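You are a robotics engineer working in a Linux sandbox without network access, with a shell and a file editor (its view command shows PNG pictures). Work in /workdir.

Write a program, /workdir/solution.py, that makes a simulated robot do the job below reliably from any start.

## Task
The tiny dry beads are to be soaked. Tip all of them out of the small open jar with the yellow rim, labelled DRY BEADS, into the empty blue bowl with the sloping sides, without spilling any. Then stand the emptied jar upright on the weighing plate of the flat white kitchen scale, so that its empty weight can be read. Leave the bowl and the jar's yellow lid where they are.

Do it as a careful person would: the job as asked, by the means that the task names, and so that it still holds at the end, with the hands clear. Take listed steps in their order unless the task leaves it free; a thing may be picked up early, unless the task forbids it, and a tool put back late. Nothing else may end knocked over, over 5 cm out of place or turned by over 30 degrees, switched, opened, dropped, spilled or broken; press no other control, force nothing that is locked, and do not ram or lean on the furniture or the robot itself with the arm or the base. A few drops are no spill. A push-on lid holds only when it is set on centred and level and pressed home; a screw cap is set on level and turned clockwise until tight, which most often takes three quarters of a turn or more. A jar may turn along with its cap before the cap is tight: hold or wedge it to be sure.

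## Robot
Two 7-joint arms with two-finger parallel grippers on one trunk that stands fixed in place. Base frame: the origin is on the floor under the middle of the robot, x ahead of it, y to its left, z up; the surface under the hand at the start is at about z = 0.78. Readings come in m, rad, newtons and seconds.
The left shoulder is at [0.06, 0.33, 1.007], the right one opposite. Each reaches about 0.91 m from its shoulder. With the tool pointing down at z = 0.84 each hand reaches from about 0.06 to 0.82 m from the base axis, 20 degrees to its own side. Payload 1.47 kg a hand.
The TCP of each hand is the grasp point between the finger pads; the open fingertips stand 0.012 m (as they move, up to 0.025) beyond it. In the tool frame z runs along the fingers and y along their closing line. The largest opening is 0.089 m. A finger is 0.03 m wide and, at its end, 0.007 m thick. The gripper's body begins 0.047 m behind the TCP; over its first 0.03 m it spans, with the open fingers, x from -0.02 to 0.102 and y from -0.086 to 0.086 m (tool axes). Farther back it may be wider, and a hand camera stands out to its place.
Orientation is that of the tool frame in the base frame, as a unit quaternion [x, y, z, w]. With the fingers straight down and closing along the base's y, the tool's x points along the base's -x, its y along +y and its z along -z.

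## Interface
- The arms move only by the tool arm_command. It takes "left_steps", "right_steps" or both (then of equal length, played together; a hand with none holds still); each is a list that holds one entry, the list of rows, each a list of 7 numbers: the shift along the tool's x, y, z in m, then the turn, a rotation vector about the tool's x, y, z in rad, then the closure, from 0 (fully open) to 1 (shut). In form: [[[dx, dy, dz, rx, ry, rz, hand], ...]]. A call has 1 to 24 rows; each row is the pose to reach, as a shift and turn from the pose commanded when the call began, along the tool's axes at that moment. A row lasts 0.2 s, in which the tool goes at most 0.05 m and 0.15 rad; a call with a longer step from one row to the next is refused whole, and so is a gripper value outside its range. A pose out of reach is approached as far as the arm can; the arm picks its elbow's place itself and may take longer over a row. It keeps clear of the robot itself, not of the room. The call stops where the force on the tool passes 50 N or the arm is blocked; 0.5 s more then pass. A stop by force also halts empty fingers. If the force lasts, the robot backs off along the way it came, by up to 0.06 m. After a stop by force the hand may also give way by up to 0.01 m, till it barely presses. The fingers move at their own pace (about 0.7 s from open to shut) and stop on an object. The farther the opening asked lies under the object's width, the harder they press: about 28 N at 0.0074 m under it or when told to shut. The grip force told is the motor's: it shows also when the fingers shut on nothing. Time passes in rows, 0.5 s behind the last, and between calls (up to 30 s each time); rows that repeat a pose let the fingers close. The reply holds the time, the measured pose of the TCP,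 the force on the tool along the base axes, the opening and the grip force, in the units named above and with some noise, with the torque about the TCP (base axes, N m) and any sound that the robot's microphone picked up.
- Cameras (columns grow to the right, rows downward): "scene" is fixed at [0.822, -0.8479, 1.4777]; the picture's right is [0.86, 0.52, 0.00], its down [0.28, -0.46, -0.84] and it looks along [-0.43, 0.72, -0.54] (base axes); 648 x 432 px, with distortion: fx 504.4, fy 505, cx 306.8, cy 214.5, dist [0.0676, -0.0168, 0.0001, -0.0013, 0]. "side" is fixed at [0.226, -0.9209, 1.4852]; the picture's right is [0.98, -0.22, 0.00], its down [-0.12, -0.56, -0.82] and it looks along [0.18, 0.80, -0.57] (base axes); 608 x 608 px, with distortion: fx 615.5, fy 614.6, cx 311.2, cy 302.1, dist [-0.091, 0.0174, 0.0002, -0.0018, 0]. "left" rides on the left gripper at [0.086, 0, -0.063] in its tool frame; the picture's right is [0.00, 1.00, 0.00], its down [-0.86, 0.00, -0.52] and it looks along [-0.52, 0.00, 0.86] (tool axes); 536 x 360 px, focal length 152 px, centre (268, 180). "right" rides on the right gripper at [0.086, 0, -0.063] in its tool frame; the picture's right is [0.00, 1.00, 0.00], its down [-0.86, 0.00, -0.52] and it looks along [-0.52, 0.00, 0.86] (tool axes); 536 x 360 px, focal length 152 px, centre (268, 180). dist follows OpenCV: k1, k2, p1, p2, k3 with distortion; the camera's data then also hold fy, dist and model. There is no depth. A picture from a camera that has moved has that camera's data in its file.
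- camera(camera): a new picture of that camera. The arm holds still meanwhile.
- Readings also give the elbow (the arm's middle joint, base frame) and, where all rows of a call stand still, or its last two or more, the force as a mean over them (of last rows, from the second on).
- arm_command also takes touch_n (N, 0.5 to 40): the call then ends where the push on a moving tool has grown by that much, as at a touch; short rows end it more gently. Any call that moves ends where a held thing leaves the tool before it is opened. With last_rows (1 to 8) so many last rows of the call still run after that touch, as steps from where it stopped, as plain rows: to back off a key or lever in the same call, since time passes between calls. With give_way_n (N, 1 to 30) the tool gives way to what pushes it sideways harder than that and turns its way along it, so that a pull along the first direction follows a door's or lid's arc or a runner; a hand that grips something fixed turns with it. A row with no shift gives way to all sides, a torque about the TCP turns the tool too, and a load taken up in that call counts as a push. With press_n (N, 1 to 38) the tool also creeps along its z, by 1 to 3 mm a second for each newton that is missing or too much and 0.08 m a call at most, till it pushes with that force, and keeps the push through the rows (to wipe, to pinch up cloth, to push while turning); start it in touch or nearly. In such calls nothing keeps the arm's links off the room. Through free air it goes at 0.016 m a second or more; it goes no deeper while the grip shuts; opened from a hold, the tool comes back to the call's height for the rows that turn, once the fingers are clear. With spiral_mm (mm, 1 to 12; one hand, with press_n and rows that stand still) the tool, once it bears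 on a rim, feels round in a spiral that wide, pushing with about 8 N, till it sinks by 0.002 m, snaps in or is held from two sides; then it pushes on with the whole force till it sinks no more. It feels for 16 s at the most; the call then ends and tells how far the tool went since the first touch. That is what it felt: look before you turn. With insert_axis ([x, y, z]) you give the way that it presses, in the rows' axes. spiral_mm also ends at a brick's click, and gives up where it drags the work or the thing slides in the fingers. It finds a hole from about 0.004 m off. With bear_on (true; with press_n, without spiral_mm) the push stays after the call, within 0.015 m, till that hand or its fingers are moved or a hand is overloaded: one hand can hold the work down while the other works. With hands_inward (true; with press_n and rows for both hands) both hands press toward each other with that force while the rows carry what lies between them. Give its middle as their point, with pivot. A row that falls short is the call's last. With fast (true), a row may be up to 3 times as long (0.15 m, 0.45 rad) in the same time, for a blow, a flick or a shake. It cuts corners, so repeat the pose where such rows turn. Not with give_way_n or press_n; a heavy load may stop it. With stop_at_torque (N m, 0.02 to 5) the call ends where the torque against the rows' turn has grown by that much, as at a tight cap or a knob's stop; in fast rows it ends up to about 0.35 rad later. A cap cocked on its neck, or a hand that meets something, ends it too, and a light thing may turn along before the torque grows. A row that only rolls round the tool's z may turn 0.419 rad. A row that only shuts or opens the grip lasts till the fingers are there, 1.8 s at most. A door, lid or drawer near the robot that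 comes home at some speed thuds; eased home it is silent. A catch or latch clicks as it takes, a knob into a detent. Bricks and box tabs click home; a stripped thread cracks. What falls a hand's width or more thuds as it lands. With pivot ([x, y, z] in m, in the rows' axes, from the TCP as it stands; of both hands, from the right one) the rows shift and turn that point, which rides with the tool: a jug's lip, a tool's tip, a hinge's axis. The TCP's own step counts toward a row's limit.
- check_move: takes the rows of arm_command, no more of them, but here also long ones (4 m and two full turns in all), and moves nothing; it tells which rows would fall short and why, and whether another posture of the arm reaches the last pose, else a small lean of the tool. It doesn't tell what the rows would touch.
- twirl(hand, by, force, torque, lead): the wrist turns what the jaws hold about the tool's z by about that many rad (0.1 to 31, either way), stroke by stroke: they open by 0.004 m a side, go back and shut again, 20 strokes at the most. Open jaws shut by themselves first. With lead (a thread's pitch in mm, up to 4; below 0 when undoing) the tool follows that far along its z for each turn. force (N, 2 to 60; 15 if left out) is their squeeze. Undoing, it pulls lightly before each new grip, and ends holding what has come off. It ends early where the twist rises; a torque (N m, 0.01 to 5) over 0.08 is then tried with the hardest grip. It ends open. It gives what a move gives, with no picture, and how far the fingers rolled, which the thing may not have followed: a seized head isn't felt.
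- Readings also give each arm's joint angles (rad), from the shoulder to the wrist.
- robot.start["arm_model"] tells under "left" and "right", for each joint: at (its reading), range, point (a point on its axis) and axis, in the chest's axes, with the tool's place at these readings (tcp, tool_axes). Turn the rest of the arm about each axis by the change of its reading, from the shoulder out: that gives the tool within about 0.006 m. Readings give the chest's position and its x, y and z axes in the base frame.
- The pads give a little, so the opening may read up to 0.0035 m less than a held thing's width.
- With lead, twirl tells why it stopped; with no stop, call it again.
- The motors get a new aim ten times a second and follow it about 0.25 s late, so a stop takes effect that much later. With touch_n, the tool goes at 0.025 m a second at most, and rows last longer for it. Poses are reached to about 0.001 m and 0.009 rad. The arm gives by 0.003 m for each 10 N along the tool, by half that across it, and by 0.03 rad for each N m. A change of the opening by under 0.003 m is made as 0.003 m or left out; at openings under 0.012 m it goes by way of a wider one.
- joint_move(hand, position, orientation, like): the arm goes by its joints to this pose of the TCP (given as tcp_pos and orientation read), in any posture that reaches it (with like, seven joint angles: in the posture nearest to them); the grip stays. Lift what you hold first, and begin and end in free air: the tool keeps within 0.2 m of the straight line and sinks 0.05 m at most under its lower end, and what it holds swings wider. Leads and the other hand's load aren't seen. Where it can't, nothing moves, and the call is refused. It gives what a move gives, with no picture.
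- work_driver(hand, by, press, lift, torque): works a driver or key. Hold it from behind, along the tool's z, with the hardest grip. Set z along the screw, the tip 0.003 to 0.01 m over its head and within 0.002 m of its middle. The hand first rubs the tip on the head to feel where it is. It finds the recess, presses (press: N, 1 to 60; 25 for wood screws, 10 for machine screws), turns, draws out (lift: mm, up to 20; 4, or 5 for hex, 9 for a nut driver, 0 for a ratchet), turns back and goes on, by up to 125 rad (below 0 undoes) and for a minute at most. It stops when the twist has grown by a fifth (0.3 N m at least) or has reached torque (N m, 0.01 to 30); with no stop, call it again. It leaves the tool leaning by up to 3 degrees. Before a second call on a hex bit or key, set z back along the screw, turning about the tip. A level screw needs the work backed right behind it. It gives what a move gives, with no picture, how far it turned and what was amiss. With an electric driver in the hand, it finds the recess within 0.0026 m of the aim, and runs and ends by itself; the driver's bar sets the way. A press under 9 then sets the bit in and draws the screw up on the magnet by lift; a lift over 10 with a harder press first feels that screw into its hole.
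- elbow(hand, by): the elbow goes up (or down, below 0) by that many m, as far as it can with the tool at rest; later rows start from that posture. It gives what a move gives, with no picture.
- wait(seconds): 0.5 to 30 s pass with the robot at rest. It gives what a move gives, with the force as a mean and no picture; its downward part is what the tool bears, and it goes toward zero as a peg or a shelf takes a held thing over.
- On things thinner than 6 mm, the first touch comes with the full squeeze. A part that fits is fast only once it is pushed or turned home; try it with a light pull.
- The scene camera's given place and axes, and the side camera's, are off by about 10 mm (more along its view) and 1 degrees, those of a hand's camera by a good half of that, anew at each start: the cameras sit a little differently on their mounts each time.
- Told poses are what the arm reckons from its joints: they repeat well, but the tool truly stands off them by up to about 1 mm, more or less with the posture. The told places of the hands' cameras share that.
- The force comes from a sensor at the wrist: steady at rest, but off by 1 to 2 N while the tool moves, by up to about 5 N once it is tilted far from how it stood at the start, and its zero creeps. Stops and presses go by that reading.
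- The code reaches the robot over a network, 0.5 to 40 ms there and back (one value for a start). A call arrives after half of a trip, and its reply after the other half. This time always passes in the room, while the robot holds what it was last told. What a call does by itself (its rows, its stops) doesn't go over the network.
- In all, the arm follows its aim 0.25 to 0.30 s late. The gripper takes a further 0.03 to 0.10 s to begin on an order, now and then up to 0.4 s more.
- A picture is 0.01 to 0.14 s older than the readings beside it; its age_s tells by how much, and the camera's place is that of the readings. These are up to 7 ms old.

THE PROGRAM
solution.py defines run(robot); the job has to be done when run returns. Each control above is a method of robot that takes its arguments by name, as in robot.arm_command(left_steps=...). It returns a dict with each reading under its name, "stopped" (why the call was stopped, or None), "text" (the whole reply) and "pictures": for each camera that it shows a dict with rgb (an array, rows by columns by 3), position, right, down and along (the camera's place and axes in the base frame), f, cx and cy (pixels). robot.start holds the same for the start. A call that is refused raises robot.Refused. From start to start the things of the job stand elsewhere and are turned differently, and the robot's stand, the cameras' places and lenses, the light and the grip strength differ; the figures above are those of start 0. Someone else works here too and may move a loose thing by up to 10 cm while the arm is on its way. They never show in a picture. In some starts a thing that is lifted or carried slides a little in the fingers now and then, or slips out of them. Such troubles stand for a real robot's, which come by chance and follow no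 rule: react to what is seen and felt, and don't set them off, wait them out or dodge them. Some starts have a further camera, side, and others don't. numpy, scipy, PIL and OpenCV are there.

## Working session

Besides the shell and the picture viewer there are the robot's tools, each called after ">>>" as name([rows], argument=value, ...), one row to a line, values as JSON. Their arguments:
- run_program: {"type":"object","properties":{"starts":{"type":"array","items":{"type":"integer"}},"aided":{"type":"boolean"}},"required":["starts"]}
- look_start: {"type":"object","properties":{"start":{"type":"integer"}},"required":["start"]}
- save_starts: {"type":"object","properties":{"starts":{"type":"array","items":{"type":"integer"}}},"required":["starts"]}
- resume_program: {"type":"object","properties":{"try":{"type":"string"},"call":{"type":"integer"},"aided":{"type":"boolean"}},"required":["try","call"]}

Start 0 reads:
t: 0.0
left_tcp_pos: [0.39, 0.0369, 1.0886]
left_orientation: [0.001, 1.0, 0.0, -0.001]
left_force: [0.0, 0.0, 0.0]
left_ft_torque: [0.0, 0.0, 0.0]
left_gripper_width: 0.0887
left_grasp_force: 0.0
left_joint angles: [0.576, -0.126, 0.14, 1.829, 0.017, 1.438, -2.431]
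left_elbow: [0.069, 0.316, 1.304]
right_tcp_pos: [0.3363, -0.2006, 1.1516]
right_orientation: [0.0, 1.0, 0.0, 0.0]
right_force: [0.0, 0.0, 0.0]
right_ft_torque: [0.0, 0.0, 0.0]
right_gripper_width: 0.0887
right_grasp_force: 0.1
right_joint angles: [1.176, -0.628, -0.456, 1.988, -0.265, 1.726, -2.384]
right_elbow: [0.0301, -0.4629, 1.272]
chest position: [-0.0001, -0.0001, 1.0068]
chest axes: [[1.0, -0.0002, 0.0], [0.0002, 1.0, 0.0], [0.0, 0.0, 1.0]]
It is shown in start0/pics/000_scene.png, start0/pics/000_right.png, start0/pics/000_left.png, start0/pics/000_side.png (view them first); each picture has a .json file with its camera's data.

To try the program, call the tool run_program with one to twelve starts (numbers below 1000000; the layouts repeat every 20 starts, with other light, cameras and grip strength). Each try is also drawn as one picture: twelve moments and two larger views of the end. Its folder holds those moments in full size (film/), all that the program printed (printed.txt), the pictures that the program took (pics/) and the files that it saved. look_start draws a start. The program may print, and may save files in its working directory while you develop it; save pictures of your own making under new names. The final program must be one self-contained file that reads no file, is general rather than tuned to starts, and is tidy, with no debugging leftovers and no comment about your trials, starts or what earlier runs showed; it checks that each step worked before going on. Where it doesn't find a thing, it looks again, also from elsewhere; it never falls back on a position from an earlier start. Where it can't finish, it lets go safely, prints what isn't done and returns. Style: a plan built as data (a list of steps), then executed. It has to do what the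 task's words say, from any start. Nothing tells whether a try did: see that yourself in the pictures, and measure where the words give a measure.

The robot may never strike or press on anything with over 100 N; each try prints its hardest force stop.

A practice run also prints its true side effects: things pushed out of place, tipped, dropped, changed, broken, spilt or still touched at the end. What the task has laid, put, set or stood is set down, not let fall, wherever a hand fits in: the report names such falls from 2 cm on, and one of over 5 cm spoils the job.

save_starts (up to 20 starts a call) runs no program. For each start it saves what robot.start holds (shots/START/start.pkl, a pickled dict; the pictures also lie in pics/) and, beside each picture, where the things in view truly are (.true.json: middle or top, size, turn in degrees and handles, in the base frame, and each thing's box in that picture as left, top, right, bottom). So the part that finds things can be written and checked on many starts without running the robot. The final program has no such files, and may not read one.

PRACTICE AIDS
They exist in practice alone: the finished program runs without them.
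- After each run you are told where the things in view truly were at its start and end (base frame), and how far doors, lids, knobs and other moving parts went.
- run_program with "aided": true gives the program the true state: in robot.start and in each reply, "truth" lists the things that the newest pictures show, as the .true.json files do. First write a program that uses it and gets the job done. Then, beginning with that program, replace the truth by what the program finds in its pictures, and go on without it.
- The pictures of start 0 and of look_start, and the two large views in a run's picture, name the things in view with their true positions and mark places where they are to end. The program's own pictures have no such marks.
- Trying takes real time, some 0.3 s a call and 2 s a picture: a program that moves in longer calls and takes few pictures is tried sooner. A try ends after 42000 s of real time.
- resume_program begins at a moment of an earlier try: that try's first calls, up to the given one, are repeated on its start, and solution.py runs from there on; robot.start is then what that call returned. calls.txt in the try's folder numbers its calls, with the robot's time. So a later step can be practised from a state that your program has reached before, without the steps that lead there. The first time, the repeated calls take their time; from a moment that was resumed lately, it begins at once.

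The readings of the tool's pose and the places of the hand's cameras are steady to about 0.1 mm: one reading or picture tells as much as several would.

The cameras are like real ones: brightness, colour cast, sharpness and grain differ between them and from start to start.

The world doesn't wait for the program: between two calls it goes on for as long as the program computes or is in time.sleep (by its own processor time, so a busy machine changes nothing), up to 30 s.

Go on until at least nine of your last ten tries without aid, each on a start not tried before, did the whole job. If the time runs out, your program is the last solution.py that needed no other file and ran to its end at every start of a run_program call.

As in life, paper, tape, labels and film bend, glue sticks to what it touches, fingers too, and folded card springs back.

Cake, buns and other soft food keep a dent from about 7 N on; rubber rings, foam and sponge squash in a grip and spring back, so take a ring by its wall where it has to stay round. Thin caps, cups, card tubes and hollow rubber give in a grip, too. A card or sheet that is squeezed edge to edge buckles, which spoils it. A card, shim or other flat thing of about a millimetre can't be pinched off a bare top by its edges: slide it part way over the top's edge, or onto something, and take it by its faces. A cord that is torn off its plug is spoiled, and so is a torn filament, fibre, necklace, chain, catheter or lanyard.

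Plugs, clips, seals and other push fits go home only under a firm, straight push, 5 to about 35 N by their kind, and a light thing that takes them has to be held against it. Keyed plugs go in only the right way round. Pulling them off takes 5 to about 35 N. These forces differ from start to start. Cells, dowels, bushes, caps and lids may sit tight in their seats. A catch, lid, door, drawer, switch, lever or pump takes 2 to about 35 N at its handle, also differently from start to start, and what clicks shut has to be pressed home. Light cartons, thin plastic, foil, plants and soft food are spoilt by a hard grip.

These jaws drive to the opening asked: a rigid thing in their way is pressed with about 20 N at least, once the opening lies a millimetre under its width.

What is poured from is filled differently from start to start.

```bash
cd /workdir; ls -laR . | head -50; cat start0/pics/*.json; nproc; free -g; python3 -c "import cv2, scipy, numpy; print(cv2.__version__, scipy.__version__, numpy.__version__)"
```

```text
.:
total 16
drwxr-xr-x  4 agent agent 4096 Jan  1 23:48 .
drwxr-xr-x 22 root  root  4096 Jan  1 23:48 ..
drwxr-xr-x  2 agent agent 4096 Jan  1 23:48 pics
drwxr-xr-x  3 agent agent 4096 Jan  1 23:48 start0

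./pics:
total 8
drwxr-xr-x 2 agent agent 4096 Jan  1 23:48 .
drwxr-xr-x 4 agent agent 4096 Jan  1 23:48 ..

./start0:
total 12
drwxr-xr-x 3 agent agent 4096 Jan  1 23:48 .
drwxr-xr-x 4 agent agent 4096 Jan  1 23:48 ..
drwxr-xr-x 2 agent agent 4096 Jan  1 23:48 pics

./start0/pics:
total 1596
drwxr-xr-x 2 agent agent   4096 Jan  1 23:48 .
drwxr-xr-x 3 agent agent   4096 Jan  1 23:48 ..
-rw-r--r-- 1 agent agent    195 Jan  1  1970 000_left.json
-rw-r--r-- 1 agent agent 311195 Jan  1  1970 000_left.png
-rw-r--r-- 1 agent agent    198 Jan  1  1970 000_right.json
-rw-r--r-- 1 agent agent 265791 Jan  1  1970 000_right.png
-rw-r--r-- 1 agent agent    274 Jan  1  1970 000_scene.json
-rw-r--r-- 1 agent agent 436977 Jan  1  1970 000_scene.png
-rw-r--r-- 1 agent agent    276 Jan  1  1970 000_side.json
-rw-r--r-- 1 agent agent 592063 Jan  1  1970 000_side.png
{"position": [0.3043, 0.0374, 1.1516], "right": [0.0012, 1.0, -0.0006], "down": [0.8572, -0.0008, 0.515], "along": [0.515, -0.0011, -0.8572], "f": 152.2, "cx": 268.0, "cy": 180.0, "age_s": 0.028}{"position": [0.2501, -0.2004, 1.2146], "right": [0.0008, 1.0, -0.0004], "down": [0.8571, -0.0005, 0.5152], "along": [0.5152, -0.0007, -0.8571], "f": 152.2, "cx": 268.0, "cy": 180.0, "age_s": 0.043}{"position": [0.822, -0.8479, 1.4777], "right": [0.8572, 0.515, 0.0], "down": [0.279, -0.4645, -0.8405], "along": [-0.4328, 0.7205, -0.5418], "f": 504.4, "cx": 306.8, "cy": 214.5, "fy": 505.0, "dist": [0.0676, -0.0168, 0.0001, -0.0013, 0], "model": "radial", "age_s": 0.014}{"position": [0.226, -0.9209, 1.4852], "right": [0.9764, -0.2162, 0.0], "down": [-0.1233, -0.5571, -0.8212], "along": [0.1775, 0.8018, -0.5706], "f": 615.5, "cx": 311.2, "cy": 302.1, "fy": 614.6, "dist": [-0.091, 0.0174, 0.0002, -0.0018, 0], "model": "radial", "age_s": 0.019}2
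               total        used        free      shared  buff/cache   available
Mem:               3           0           3           0           0           3
Swap:              0           0           0
4.12.0 1.16.1 2.3.5
```

View /workdir/start0/pics/000_scene.png

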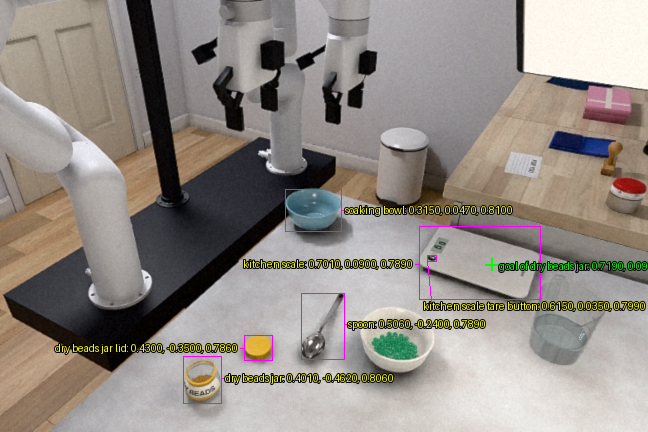

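View /workdir/start0/pics/000_side.png

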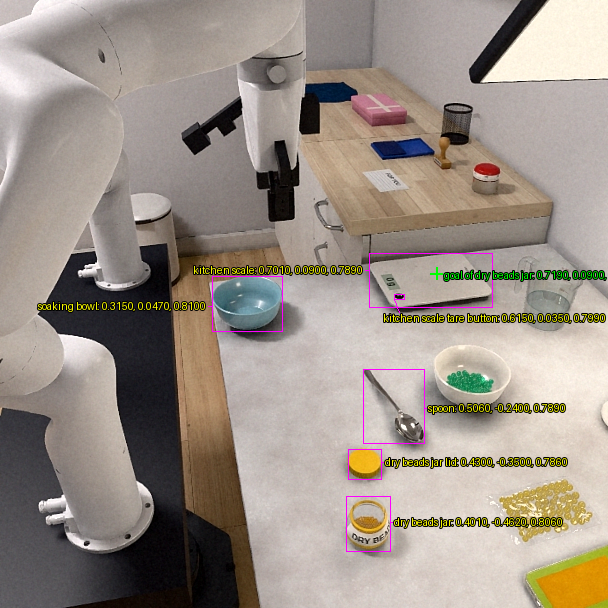

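View /workdir/start0/pics/000_left.png

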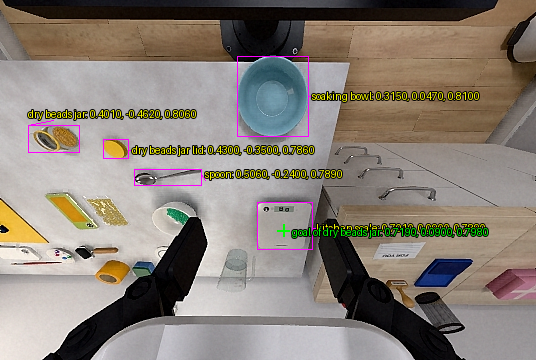

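View /workdir/start0/pics/000_right.png

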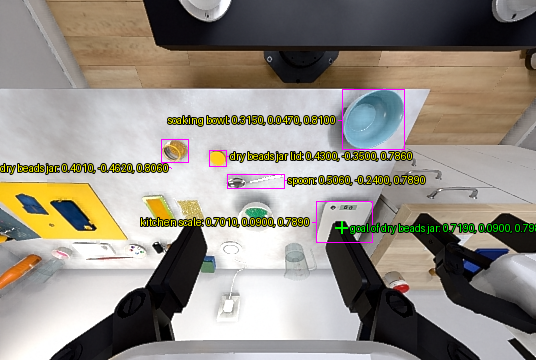

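>>> save_starts(starts=[0,1,2,3,4,5,6,7,8,9,10,11,12,13,14,15,16,17,18,19])

```text
shots/0: start.pkl, pics/000_scene.true.json, pics/000_right.true.json, pics/000_left.true.json, pics/000_side.true.json
shots/1: start.pkl, pics/000_scene.true.json, pics/000_right.true.json, pics/000_left.true.json, pics/000_side.true.json
shots/2: start.pkl, pics/000_scene.true.json, pics/000_right.true.json, pics/000_left.true.json, pics/000_side.true.json
shots/3: start.pkl, pics/000_scene.true.json, pics/000_right.true.json, pics/000_left.true.json, pics/000_side.true.json
shots/4: start.pkl, pics/000_scene.true.json, pics/000_right.true.json, pics/000_left.true.json, pics/000_side.true.json
shots/5: start.pkl, pics/000_scene.true.json, pics/000_right.true.json, pics/000_left.true.json, pics/000_side.true.json
shots/6: start.pkl, pics/000_scene.true.json, pics/000_right.true.json, pics/000_left.true.json, pics/000_side.true.json
shots/7: start.pkl, pics/000_scene.true.json, pics/000_right.true.json, pics/000_left.true.json, pics/000_side.true.json
shots/8: start.pkl, pics/000_scene.true.json, pics/000_right.true.json, pics/000_left.true.json, pics/000_side.true.json
shots/9: start.pkl, pics/000_scene.true.json, pics/000_right.true.json, pics/000_left.true.json, pics/000_side.true.json
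shots/10: start.pkl, pics/000_scene.true.json, pics/000_right.true.json, pics/000_left.true.json, pics/000_side.true.json
shots/11: start.pkl, pics/000_scene.true.json, pics/000_right.true.json, pics/000_left.true.json, pics/000_side.true.json
shots/12: start.pkl, pics/000_scene.true.json, pics/000_right.true.json, pics/000_left.true.json, pics/000_side.true.json
shots/13: start.pkl, pics/000_scene.true.json, pics/000_right.true.json, pics/000_left.true.json, pics/000_side.true.json
shots/14: start.pkl, pics/000_scene.true.json, pics/000_right.true.json, pics/000_left.true.json, pics/000_side.true.json
shots/15: start.pkl, pics/000_scene.true.json, pics/000_right.true.json, pics/000_left.true.json, pics/000_side.true.json
shots/16: start.pkl, pics/000_scene.true.json, pics/000_right.true.json, pics/000_left.true.json, pics/000_side.true.json
shots/17: start.pkl, pics/000_scene.true.json, pics/000_right.true.json, pics/000_left.true.json, pics/000_side.true.json
shots/18: start.pkl, pics/000_scene.true.json, pics/000_right.true.json, pics/000_left.true.json, pics/000_side.true.json
shots/19: start.pkl, pics/000_scene.true.json, pics/000_right.true.json, pics/000_left.true.json, pics/000_side.true.json
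```

```bash
cd /workdir; ls shots/0 shots/0/pics; cat shots/0/pics/000_scene.true.json; echo; python3 -c "
import pickle
s=pickle.load(open('shots/0/start.pkl','rb'))
for k,v in s.items():
    if k=='pictures':
        for c,p in v.items(): print(c,{a:(b if a!='rgb' else b.shape) for a,b in p.items()})
    else: print(k,repr(v))
"
```

```text
shots/0:
pics
start.pkl

shots/0/pics:
000_left.json
000_left.png
000_left.true.json
000_right.json
000_right.png
000_right.true.json
000_scene.json
000_scene.png
000_scene.true.json
000_side.json
000_side.png
000_side.true.json
{"time_s": 0.0, "things": [{"name": "dry beads jar", "centre": [0.401, -0.462, 0.806], "size": [0.056, 0.056, 0.053], "yaw": 12.0, "tilt": 0, "foot_top_z": [0.78, 0.833], "box": [183, 356, 221, 403]}, {"name": "soaking bowl", "centre": [0.315, 0.047, 0.81], "size": [0.132, 0.129, 0.059], "yaw": 110.0, "tilt": 0, "foot_top_z": [0.78, 0.839], "box": [285, 189, 341, 231]}, {"name": "kitchen scale pan", "top": [0.719, 0.09, 0.798], "size": [0.146, 0.14], "yaw": -90.0}, {"name": "kitchen scale tare button", "centre": [0.615, 0.035, 0.799], "handles": [[0.615, 0.035, 0.801]], "moves": "slides", "axis": [0.0, 0.0, -1.0], "now": -0.0, "shut_open": [0.0, 0.002], "box": [427, 255, 436, 261]}, {"name": "dry beads jar lid", "centre": [0.43, -0.35, 0.786], "size": [0.047, 0.047, 0.012], "yaw": -90.0, "tilt": 0, "foot_top_z": [0.78, 0.792], "box": [244, 335, 272, 360]}, {"name": "spoon", "centre": [0.506, -0.24, 0.789], "size": [0.189, 0.039, 0.018], "yaw": -82.0, "tilt": 0, "foot_top_z": [0.78, 0.798], "handles": [[0.502, -0.214, 0.788]], "box": [301, 293, 344, 359]}, {"name": "kitchen scale", "centre": [0.701, 0.09, 0.789], "size": [0.17, 0.22, 0.018], "yaw": -90.0, "tilt": 0, "foot_top_z": [0.78, 0.798], "box": [419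, 226, 540, 299]}]}
stopped None
text 't: 0.0\nleft_tcp_pos: [0.39, 0.0369, 1.0886]\nleft_orientation: [0.001, 1.0, 0.0, -0.001]\nleft_force: [0.0, 0.0, 0.0]\nleft_ft_torque: [0.0, 0.0, 0.0]\nleft_gripper_width: 0.0887\nleft_grasp_force: 0.0\nleft_joint angles: [0.576, -0.126, 0.14, 1.829, 0.017, 1.438, -2.431]\nleft_elbow: [0.069, 0.316, 1.304]\nright_tcp_pos: [0.3363, -0.2006, 1.1516]\nright_orientation: [0.0, 1.0, 0.0, 0.0]\nright_force: [0.0, 0.0, 0.0]\nright_ft_torque: [0.0, 0.0, 0.0]\nright_gripper_width: 0.0887\nright_grasp_force: 0.1\nright_joint angles: [1.176, -0.628, -0.456, 1.988, -0.265, 1.726, -2.384]\nright_elbow: [0.0301, -0.4629, 1.272]\nchest position: [-0.0001, -0.0001, 1.0068]\nchest axes: [[1.0, -0.0002, 0.0], [0.0002, 1.0, 0.0], [0.0, 0.0, 1.0]]'
t 0.0
left_tcp_pos [0.39, 0.0369, 1.0886]
left_orientation [0.001, 1.0, 0.0, -0.001]
left_force [0.0, 0.0, 0.0]
left_ft_torque [0.0, 0.0, 0.0]
left_gripper_width 0.0887
left_grasp_force 0.0
left_joint angles [0.576, -0.126, 0.14, 1.829, 0.017, 1.438, -2.431]
left_elbow [0.069, 0.316, 1.304]
right_tcp_pos [0.3363, -0.2006, 1.1516]
right_orientation [0.0, 1.0, 0.0, 0.0]
right_force [0.0, 0.0, 0.0]
right_ft_torque [0.0, 0.0, 0.0]
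right_gripper_width 0.0887
right_grasp_force 0.1
right_joint angles [1.176, -0.628, -0.456, 1.988, -0.265, 1.726, -2.384]
right_elbow [0.0301, -0.4629, 1.272]
chest position [-0.0001, -0.0001, 1.0068]
chest axes [[1.0, -0.0002, 0.0], [0.0002, 1.0, 0.0], [0.0, 0.0, 1.0]]
scene {'position': array([ 0.822 , -0.8479,  1.4777]), 'right': array([0.8572, 0.515 , 0.    ]), 'down': array([ 0.279 , -0.4645, -0.8405]), 'along': array([-0.4328,  0.7205, -0.5418]), 'f': 504.4, 'cx': 306.8, 'cy': 214.5, 'fy': 505.0, 'dist': array([ 0.0676, -0.0168,  0.0001, -0.0013,  0.    ]), 'model': 'radial', 'age_s': 0.014, 'rgb': (432, 648, 3)}
right {'position': array([ 0.2501, -0.2004,  1.2146]), 'right': array([ 8.e-04,  1.e+00, -4.e-04]), 'down': array([ 8.571e-01, -5.000e-04,  5.152e-01]), 'along': array([ 5.152e-01, -7.000e-04, -8.571e-01]), 'f': 152.2, 'cx': 268.0, 'cy': 180.0, 'age_s': 0.043, 'rgb': (360, 536, 3)}
left {'position': array([0.3043, 0.0374, 1.1516]), 'right': array([ 1.2e-03,  1.0e+00, -6.0e-04]), 'down': array([ 8.572e-01, -8.000e-04,  5.150e-01]), 'along': array([ 0.515 , -0.0011, -0.8572]), 'f': 152.2, 'cx': 268.0, 'cy': 180.0, 'age_s': 0.028, 'rgb': (360, 536, 3)}
side {'position': array([ 0.226 , -0.9209,  1.4852]), 'right': array([ 0.9764, -0.2162,  0.    ]), 'down': array([-0.1233, -0.5571, -0.8212]), 'along': array([ 0.1775,  0.8018, -0.5706]), 'f': 615.5, 'cx': 311.2, 'cy': 302.1, 'fy': 614.6, 'dist': array([-0.091 ,  0.0174,  0.0002, -0.0018,  0.    ]), 'model': 'radial', 'age_s': 0.019, 'rgb': (608, 608, 3)}
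arm_model {'left': {'at': [0.57544, -0.12584, 0.13875, 1.82928, 0.01815, 1.43815, -2.43159], 'range': [[-3.05433, 3.05433], [-2.02458, 2.05949], [-3.05433, 3.05433], [-0.05236, 3.15905], [-3.05433, 3.05433], [-1.65806, 3.10669], [-3.05433, 3.05433]], 'point': [[0.06, 0.33, 0.0], [0.06, 0.33, 0.0], [0.0291, 0.35, 0.2907], [0.0685, 0.3159, 0.2972], [0.3326, 0.0866, 0.3284], [0.3326, 0.0866, 0.3284], [0.3901, 0.0371, 0.2313]], 'axis': [[0.0, 0.0, -1.0], [0.5442, 0.839, 0.0], [0.1053, -0.0683, -0.9921], [0.6541, 0.7562, 0.0174], [-0.7511, 0.6466, 0.1333], [0.6524, 0.7579, -0.0005], [0.0011, -0.0002, 1.0]], 'slides': [False, False, False, False, False, False, False], 'tcp': [0.39, 0.0371, 0.0815], 'tool_axes': [[-1.0, 0.0007, 0.0011], [0.0007, 1.0, 0.0002], [-0.0011, 0.0002, -1.0]]}, 'right': {'at': [1.17722, -0.62814, -0.45605, 1.98863, -0.26442, 1.72561, -2.3836], 'range': [[-3.05433, 3.05433], [-2.02458, 2.05949], [-3.05433, 3.05433], [-0.05236, 3.15905], [-3.05433, 3.05433], [-1.65806, 3.10669], [-3.05433, 3.05433]], 'point': [[0.06, -0.33, 0.0], [0.06, -0.33, 0.0], [-0.006, -0.489, 0.2371], [0.0299, -0.4627, 0.2648], [0.2814, -0.2527, 0.3914], [0.2814, -0.2527, 0.3914], [0.3365, -0.2005, 0.2944]], 'axis': [[0.0, 0.0, 1.0], [-0.9235, 0.3835, 0.0], [-0.2254, -0.5427, 0.8091], [-0.6925, 0.6734, 0.2588], [0.7178, 0.679, 0.1539], [-0.6873, 0.7264, 0.0005], [-0.0005, 0.0003, -1.0]], 'slides': [False, False, False, False, False, False, False], 'tcp': [0.3365, -0.2004, 0.1446], 'tool_axes': [[-1.0, 0.0003, 0.0005], [0.0003, 1.0, 0.0003], [-0.0005, 0.0003, -1.0]]}}
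```

```bash
cd /workdir; python3 -c "
import pickle,json,glob
for i in range(20):
    s=pickle.load(open(f'shots/{i}/start.pkl','rb'))
    T={}
    for f in glob.glob(f'shots/{i}/pics/*.true.json'):
        d=json.load(open(f))
        print(f) if i==0 else None
        print(type(d), list(d)[:5]) if i==0 else None
    print(i, list(s['pictures']), s['left_tcp_pos'], s['right_tcp_pos'], s['chest position'])
"
```

```text
shots/0/pics/000_side.true.json
<class 'dict'> ['time_s', 'things']
shots/0/pics/000_scene.true.json
<class 'dict'> ['time_s', 'things']
shots/0/pics/000_right.true.json
<class 'dict'> ['time_s', 'things']
shots/0/pics/000_left.true.json
<class 'dict'> ['time_s', 'things']
0 ['scene', 'right', 'left', 'side'] [0.39, 0.0369, 1.0886] [0.3363, -0.2006, 1.1516] [-0.0001, -0.0001, 1.0068]
1 ['scene', 'right', 'left', 'side'] [0.3512, 0.1739, 1.1642] [0.3723, -0.123, 1.1498] [-0.0001, -0.0002, 1.0069]
2 ['scene', 'right', 'left', 'side'] [0.3702, 0.1291, 1.1982] [0.3431, -0.1889, 1.1642] [0.0002, -0.0001, 1.0069]
3 ['scene', 'right', 'left', 'side'] [0.3825, 0.2608, 1.1143] [0.3843, -0.0754, 1.1375] [-0.0, -0.0001, 1.0071]
4 ['scene', 'right', 'left', 'side'] [0.3467, 0.1806, 1.1762] [0.3551, -0.1642, 1.1306] [-0.0, 0.0002, 1.0072]
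5 ['scene', 'right', 'left', 'side'] [0.351, 0.1735, 1.1527] [0.3626, -0.1475, 1.2088] [-0.0001, -0.0001, 1.0071]
6 ['scene', 'right', 'left', 'side'] [0.37, 0.1282, 1.111] [0.3414, -0.1919, 1.1932] [-0.0001, 0.0003, 1.007]
7 ['scene', 'right', 'left', 'side'] [0.3775, 0.1061, 1.1125] [0.3641, -0.1457, 1.196] [-0.0001, -0.0002, 1.0069]
8 ['scene', 'right', 'left', 'side'] [0.3635, 0.2869, 1.134] [0.3864, -0.0636, 1.1597] [-0.0001, 0.0001, 1.0071]
9 ['scene', 'right', 'left', 'side'] [0.3718, 0.1232, 1.1564] [0.349, -0.1773, 1.1799] [-0.0, -0.0001, 1.0071]
10 ['scene', 'right', 'left', 'side'] [0.3657, 0.1396, 1.1303] [0.3766, -0.1074, 1.1254] [0.0, 0.0, 1.0069]
11 ['scene', 'right', 'left', 'side'] [0.3576, 0.1594, 1.1646] [0.3839, -0.077, 1.2133] [0.0001, 0.0, 1.007]
12 ['scene', 'right', 'left', 'side'] [0.3679, 0.1323, 1.1576] [0.3516, -0.1723, 1.2003] [0.0001, 0.0001, 1.007]
13 ['scene', 'right', 'left', 'side'] [0.3675, 0.1349, 1.2007] [0.361, -0.1523, 1.1849] [0.0, 0.0001, 1.0072]
14 ['scene', 'right', 'left', 'side'] [0.3388, 0.1953, 1.1789] [0.3804, -0.0921, 1.1791] [-0.0002, -0.0, 1.0068]
15 ['scene', 'right', 'left', 'side'] [0.3826, 0.0821, 1.1279] [0.3513, -0.1728, 1.1839] [0.0, 0.0001, 1.0073]
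16 ['scene', 'right', 'left', 'side'] [0.377, 0.1045, 1.1298] [0.3523, -0.171, 1.2025] [-0.0, 0.0003, 1.007]
17 ['scene', 'right', 'left', 'side'] [0.3853, 0.0692, 1.2089] [0.342, -0.1902, 1.2122] [0.0001, 0.0, 1.0069]
18 ['scene', 'right', 'left', 'side'] [0.3807, 0.0919, 1.1703] [0.3367, -0.1994, 1.1282] [-0.0001, -0.0, 1.0069]
19 ['scene', 'right', 'left', 'side'] [0.3667, 0.1377, 1.1991] [0.3282, -0.2144, 1.1301] [-0.0002, 0.0, 1.007]
```

```bash
cd /workdir; python3 -c "
import pickle,json,glob
for i in range(20):
    T={}
    for f in glob.glob(f'shots/{i}/pics/*.true.json'):
        for t in json.load(open(f))['things']: T[t['name']]=t
    print('---',i)
    for n,t in sorted(T.items()):
        print('  ',n, t.get('centre',t.get('top')), t.get('size'), t.get('yaw'), t.get('foot_top_z'))
"
mkdir -p view; python3 -c "
from PIL import Image
import pickle
for cam,(w,h) in dict(scene=(648,432),side=(608,608),right=(536,360),left=(536,360)).items():
    for b in range(0,20,6):
        ims=[Image.fromarray(pickle.load(open(f'shots/{i}/start.pkl','rb'))['pictures'][cam]['rgb']) for i in range(b,min(b+6,20))]
        W=max(i.width for i in ims);H=max(i.height for i in ims)
        M=Image.new('RGB',(3*W,2*H))
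        for k,im in enumerate(ims): M.paste(im,((k%3)*W,(k//3)*H))
        M.save(f'view/{cam}_{b}.png')
"
```

```text
--- 0
   dry beads jar [0.401, -0.462, 0.806] [0.056, 0.056, 0.053] 12.0 [0.78, 0.833]
   dry beads jar lid [0.43, -0.35, 0.786] [0.047, 0.047, 0.012] -90.0 [0.78, 0.792]
   kitchen scale [0.701, 0.09, 0.789] [0.17, 0.22, 0.018] -90.0 [0.78, 0.798]
   kitchen scale pan [0.719, 0.09, 0.798] [0.146, 0.14] -90.0 None
   kitchen scale tare button [0.615, 0.035, 0.799] None None None
   soaking bowl [0.315, 0.047, 0.81] [0.132, 0.129, 0.059] 110.0 [0.78, 0.839]
   spoon [0.506, -0.24, 0.789] [0.189, 0.039, 0.018] -82.0 [0.78, 0.798]
--- 1
   dry beads jar [0.299, -0.158, 0.806] [0.056, 0.056, 0.053] 66.0 [0.78, 0.833]
   dry beads jar lid [0.43, -0.35, 0.786] [0.047, 0.047, 0.012] -90.0 [0.78, 0.792]
   kitchen scale pan [0.835, 0.09, 0.798] [0.146, 0.14] -90.0 None
   soaking bowl [0.519, 0.135, 0.81] [0.132, 0.129, 0.059] -126.0 [0.78, 0.839]
--- 2
   dry beads jar [0.312, -0.269, 0.806] [0.056, 0.056, 0.053] -118.0 [0.78, 0.833]
   dry beads jar lid [0.43, -0.3, 0.786] [0.047, 0.047, 0.012] -90.0 [0.78, 0.792]
   kitchen scale pan [0.768, 0.078, 0.798] [0.146, 0.14] -90.0 None
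   soaking bowl [0.435, 0.008, 0.81] [0.132, 0.129, 0.059] -152.0 [0.78, 0.839]
   spoon [0.555, -0.252, 0.789] [0.189, 0.039, 0.018] -82.0 [0.78, 0.798]
--- 3
   bead bowl [0.609, -0.14, 0.808] [0.124, 0.121, 0.056] -90.0 [0.78, 0.836]
   dry beads jar [0.237, -0.078, 0.806] [0.056, 0.056, 0.053] -161.0 [0.78, 0.833]
   dry beads jar lid [0.38, -0.25, 0.786] [0.047, 0.047, 0.012] -90.0 [0.78, 0.792]
   kitchen scale [0.669, 0.19, 0.789] [0.17, 0.22, 0.018] -90.0 [0.78, 0.798]
   kitchen scale pan [0.687, 0.19, 0.798] [0.146, 0.14] -90.0 None
   kitchen scale tare button [0.583, 0.135, 0.799] None None None
   soaking bowl [0.361, 0.216, 0.81] [0.132, 0.129, 0.059] 28.0 [0.78, 0.839]
   spoon [0.474, -0.14, 0.789] [0.189, 0.039, 0.018] -82.0 [0.78, 0.798]
--- 4
   bead bowl [0.66, -0.19, 0.808] [0.124, 0.121, 0.056] -90.0 [0.78, 0.836]
   dry beads jar [0.276, 0.007, 0.806] [0.056, 0.056, 0.053] -21.0 [0.78, 0.833]
   dry beads jar lid [0.43, -0.3, 0.786] [0.047, 0.047, 0.012] -90.0 [0.78, 0.792]
   kitchen scale pan [0.738, 0.14, 0.798] [0.146, 0.14] -90.0 None
   soaking bowl [0.335, -0.15, 0.81] [0.132, 0.129, 0.059] -90.0 [0.78, 0.839]
   spoon [0.525, -0.19, 0.789] [0.189, 0.039, 0.018] -82.0 [0.78, 0.798]
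--- 5
   dry beads jar [0.483, -0.326, 0.806] [0.056, 0.056, 0.053] 141.0 [0.78, 0.833]
   dry beads jar lid [0.43, -0.25, 0.786] [0.047, 0.047, 0.012] -90.0 [0.78, 0.792]
   kitchen scale pan [0.801, 0.19, 0.798] [0.146, 0.14] -90.0 None
   soaking bowl [0.404, 0.097, 0.81] [0.132, 0.129, 0.059] -146.0 [0.78, 0.839]
--- 6
   dry beads jar [0.475, -0.232, 0.806] [0.056, 0.056, 0.053] -116.0 [0.78, 0.833]
   dry beads jar lid [0.43, -0.35, 0.786] [0.047, 0.047, 0.012] -90.0 [0.78, 0.792]
   kitchen scale pan [0.834, 0.09, 0.798] [0.146, 0.14] -90.0 None
   soaking bowl [0.412, 0.098, 0.81] [0.132, 0.129, 0.059] -32.0 [0.78, 0.839]
--- 7
   dry beads jar [0.386, -0.226, 0.806] [0.056, 0.056, 0.053] 42.0 [0.78, 0.833]
   kitchen scale pan [0.818, 0.041, 0.798] [0.146, 0.14] -90.0 None
   soaking bowl [0.545, 0.113, 0.81] [0.132, 0.129, 0.059] -131.0 [0.78, 0.839]
--- 8
   dry beads jar [0.32, 0.004, 0.806] [0.056, 0.056, 0.053] 46.0 [0.78, 0.833]
   dry beads jar lid [0.43, -0.25, 0.786] [0.047, 0.047, 0.012] -90.0 [0.78, 0.792]
   kitchen scale pan [0.821, 0.19, 0.798] [0.146, 0.14] -90.0 None
   soaking bowl [0.422, 0.192, 0.81] [0.132, 0.129, 0.059] 135.0 [0.78, 0.839]
   spoon [0.608, -0.14, 0.789] [0.189, 0.039, 0.018] -82.0 [0.78, 0.798]
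--- 9
   dry beads jar [0.336, -0.244, 0.806] [0.056, 0.056, 0.053] -134.0 [0.78, 0.833]
   dry beads jar lid [0.43, -0.3, 0.786] [0.047, 0.047, 0.012] -90.0 [0.78, 0.792]
   kitchen scale pan [0.768, 0.184, 0.798] [0.146, 0.14] -90.0 None
   soaking bowl [0.427, 0.035, 0.81] [0.132, 0.129, 0.059] -95.0 [0.78, 0.839]
   spoon [0.555, -0.146, 0.789] [0.189, 0.039, 0.018] -82.0 [0.78, 0.798]
--- 10
   bead bowl [0.655, -0.24, 0.808] [0.124, 0.121, 0.056] -90.0 [0.78, 0.836]
   dry beads jar [0.321, -0.169, 0.806] [0.056, 0.056, 0.053] 0.0 [0.78, 0.833]
   dry beads jar lid [0.43, -0.35, 0.786] [0.047, 0.047, 0.012] -90.0 [0.78, 0.792]
   kitchen scale pan [0.733, 0.09, 0.798] [0.146, 0.14] -90.0 None
   kitchen scale tare button [0.629, 0.035, 0.799] None None None
   soaking bowl [0.498, 0.116, 0.81] [0.132, 0.129, 0.059] -139.0 [0.78, 0.839]
   spoon [0.52, -0.24, 0.789] [0.189, 0.039, 0.018] -82.0 [0.78, 0.798]
--- 11
   dry beads jar [0.633, 0.015, 0.806] [0.056, 0.056, 0.053] -160.0 [0.78, 0.833]
   kitchen scale pan [0.806, 0.19, 0.798] [0.146, 0.14] -90.0 None
   soaking bowl [0.453, 0.004, 0.81] [0.132, 0.129, 0.059] -81.0 [0.78, 0.839]
--- 12
   dry beads jar [0.33, -0.351, 0.806] [0.056, 0.056, 0.053] 142.0 [0.78, 0.833]
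   dry beads jar lid [0.48, -0.3, 0.786] [0.047, 0.047, 0.012] -90.0 [0.78, 0.792]
   kitchen scale pan [0.818, 0.075, 0.798] [0.146, 0.14] -90.0 None
   soaking bowl [0.588, 0.024, 0.81] [0.132, 0.129, 0.059] -6.0 [0.78, 0.839]
--- 13
   dry beads jar [0.392, -0.175, 0.806] [0.056, 0.056, 0.053] -97.0 [0.78, 0.833]
   dry beads jar lid [0.43, -0.35, 0.786] [0.047, 0.047, 0.012] -90.0 [0.78, 0.792]
   kitchen scale pan [0.715, 0.09, 0.798] [0.146, 0.14] -90.0 None
   soaking bowl [0.334, 0.132, 0.81] [0.132, 0.129, 0.059] 125.0 [0.78, 0.839]
   spoon [0.502, -0.24, 0.789] [0.189, 0.039, 0.018] -82.0 [0.78, 0.798]
--- 14
   dry beads jar [0.312, -0.155, 0.806] [0.056, 0.056, 0.053] 156.0 [0.78, 0.833]
   dry beads jar lid [0.43, -0.3, 0.786] [0.047, 0.047, 0.012] -90.0 [0.78, 0.792]
   kitchen scale pan [0.719, 0.14, 0.798] [0.146, 0.14] -90.0 None
   soaking bowl [0.31, 0.164, 0.81] [0.132, 0.129, 0.059] -98.0 [0.78, 0.839]
   spoon [0.506, -0.19, 0.789] [0.189, 0.039, 0.018] -82.0 [0.78, 0.798]
--- 15
   dry beads jar [0.229, -0.275, 0.806] [0.056, 0.056, 0.053] 8.0 [0.78, 0.833]
   dry beads jar lid [0.38, -0.3, 0.786] [0.047, 0.047, 0.012] -90.0 [0.78, 0.792]
   kitchen scale pan [0.783, 0.14, 0.798] [0.146, 0.14] -90.0 None
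   kitchen scale tare button [0.679, 0.085, 0.799] None None None
   soaking bowl [0.423, -0.002, 0.81] [0.132, 0.129, 0.059] -49.0 [0.78, 0.839]
--- 16
   dry beads jar [0.582, -0.391, 0.806] [0.056, 0.056, 0.053] 147.0 [0.78, 0.833]
   kitchen scale pan [0.767, 0.09, 0.798] [0.146, 0.14] -90.0 None
   kitchen scale tare button [0.663, 0.035, 0.799] None None None
   soaking bowl [0.479, 0.122, 0.81] [0.132, 0.129, 0.059] -62.0 [0.78, 0.839]
--- 17
   dry beads jar [0.666, -0.396, 0.806] [0.056, 0.056, 0.053] -38.0 [0.78, 0.833]
   kitchen scale pan [0.846, 0.09, 0.798] [0.146, 0.14] -90.0 None
   soaking bowl [0.466, -0.103, 0.81] [0.132, 0.129, 0.059] -98.0 [0.78, 0.839]
--- 18
   dry beads jar [0.385, -0.415, 0.806] [0.056, 0.056, 0.053] 117.0 [0.78, 0.833]
   dry beads jar lid [0.43, -0.3, 0.786] [0.047, 0.047, 0.012] -90.0 [0.78, 0.792]
   kitchen scale pan [0.768, 0.076, 0.798] [0.146, 0.14] -90.0 None
   soaking bowl [0.508, 0.132, 0.81] [0.132, 0.129, 0.059] 127.0 [0.78, 0.839]
   spoon [0.555, -0.254, 0.789] [0.189, 0.039, 0.018] -82.0 [0.78, 0.798]
--- 19
   dry beads jar [0.402, -0.43, 0.806] [0.056, 0.056, 0.053] -142.0 [0.78, 0.833]
   dry beads jar lid [0.48, -0.3, 0.786] [0.047, 0.047, 0.012] -90.0 [0.78, 0.792]
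   kitchen scale pan [0.818, 0.08, 0.798] [0.146, 0.14] -90.0 None
   soaking bowl [0.551, 0.177, 0.81] [0.132, 0.129, 0.059] 51.0 [0.78, 0.839]
   spoon [0.605, -0.25, 0.789] [0.189, 0.039, 0.018] -82.0 [0.78, 0.798]
```

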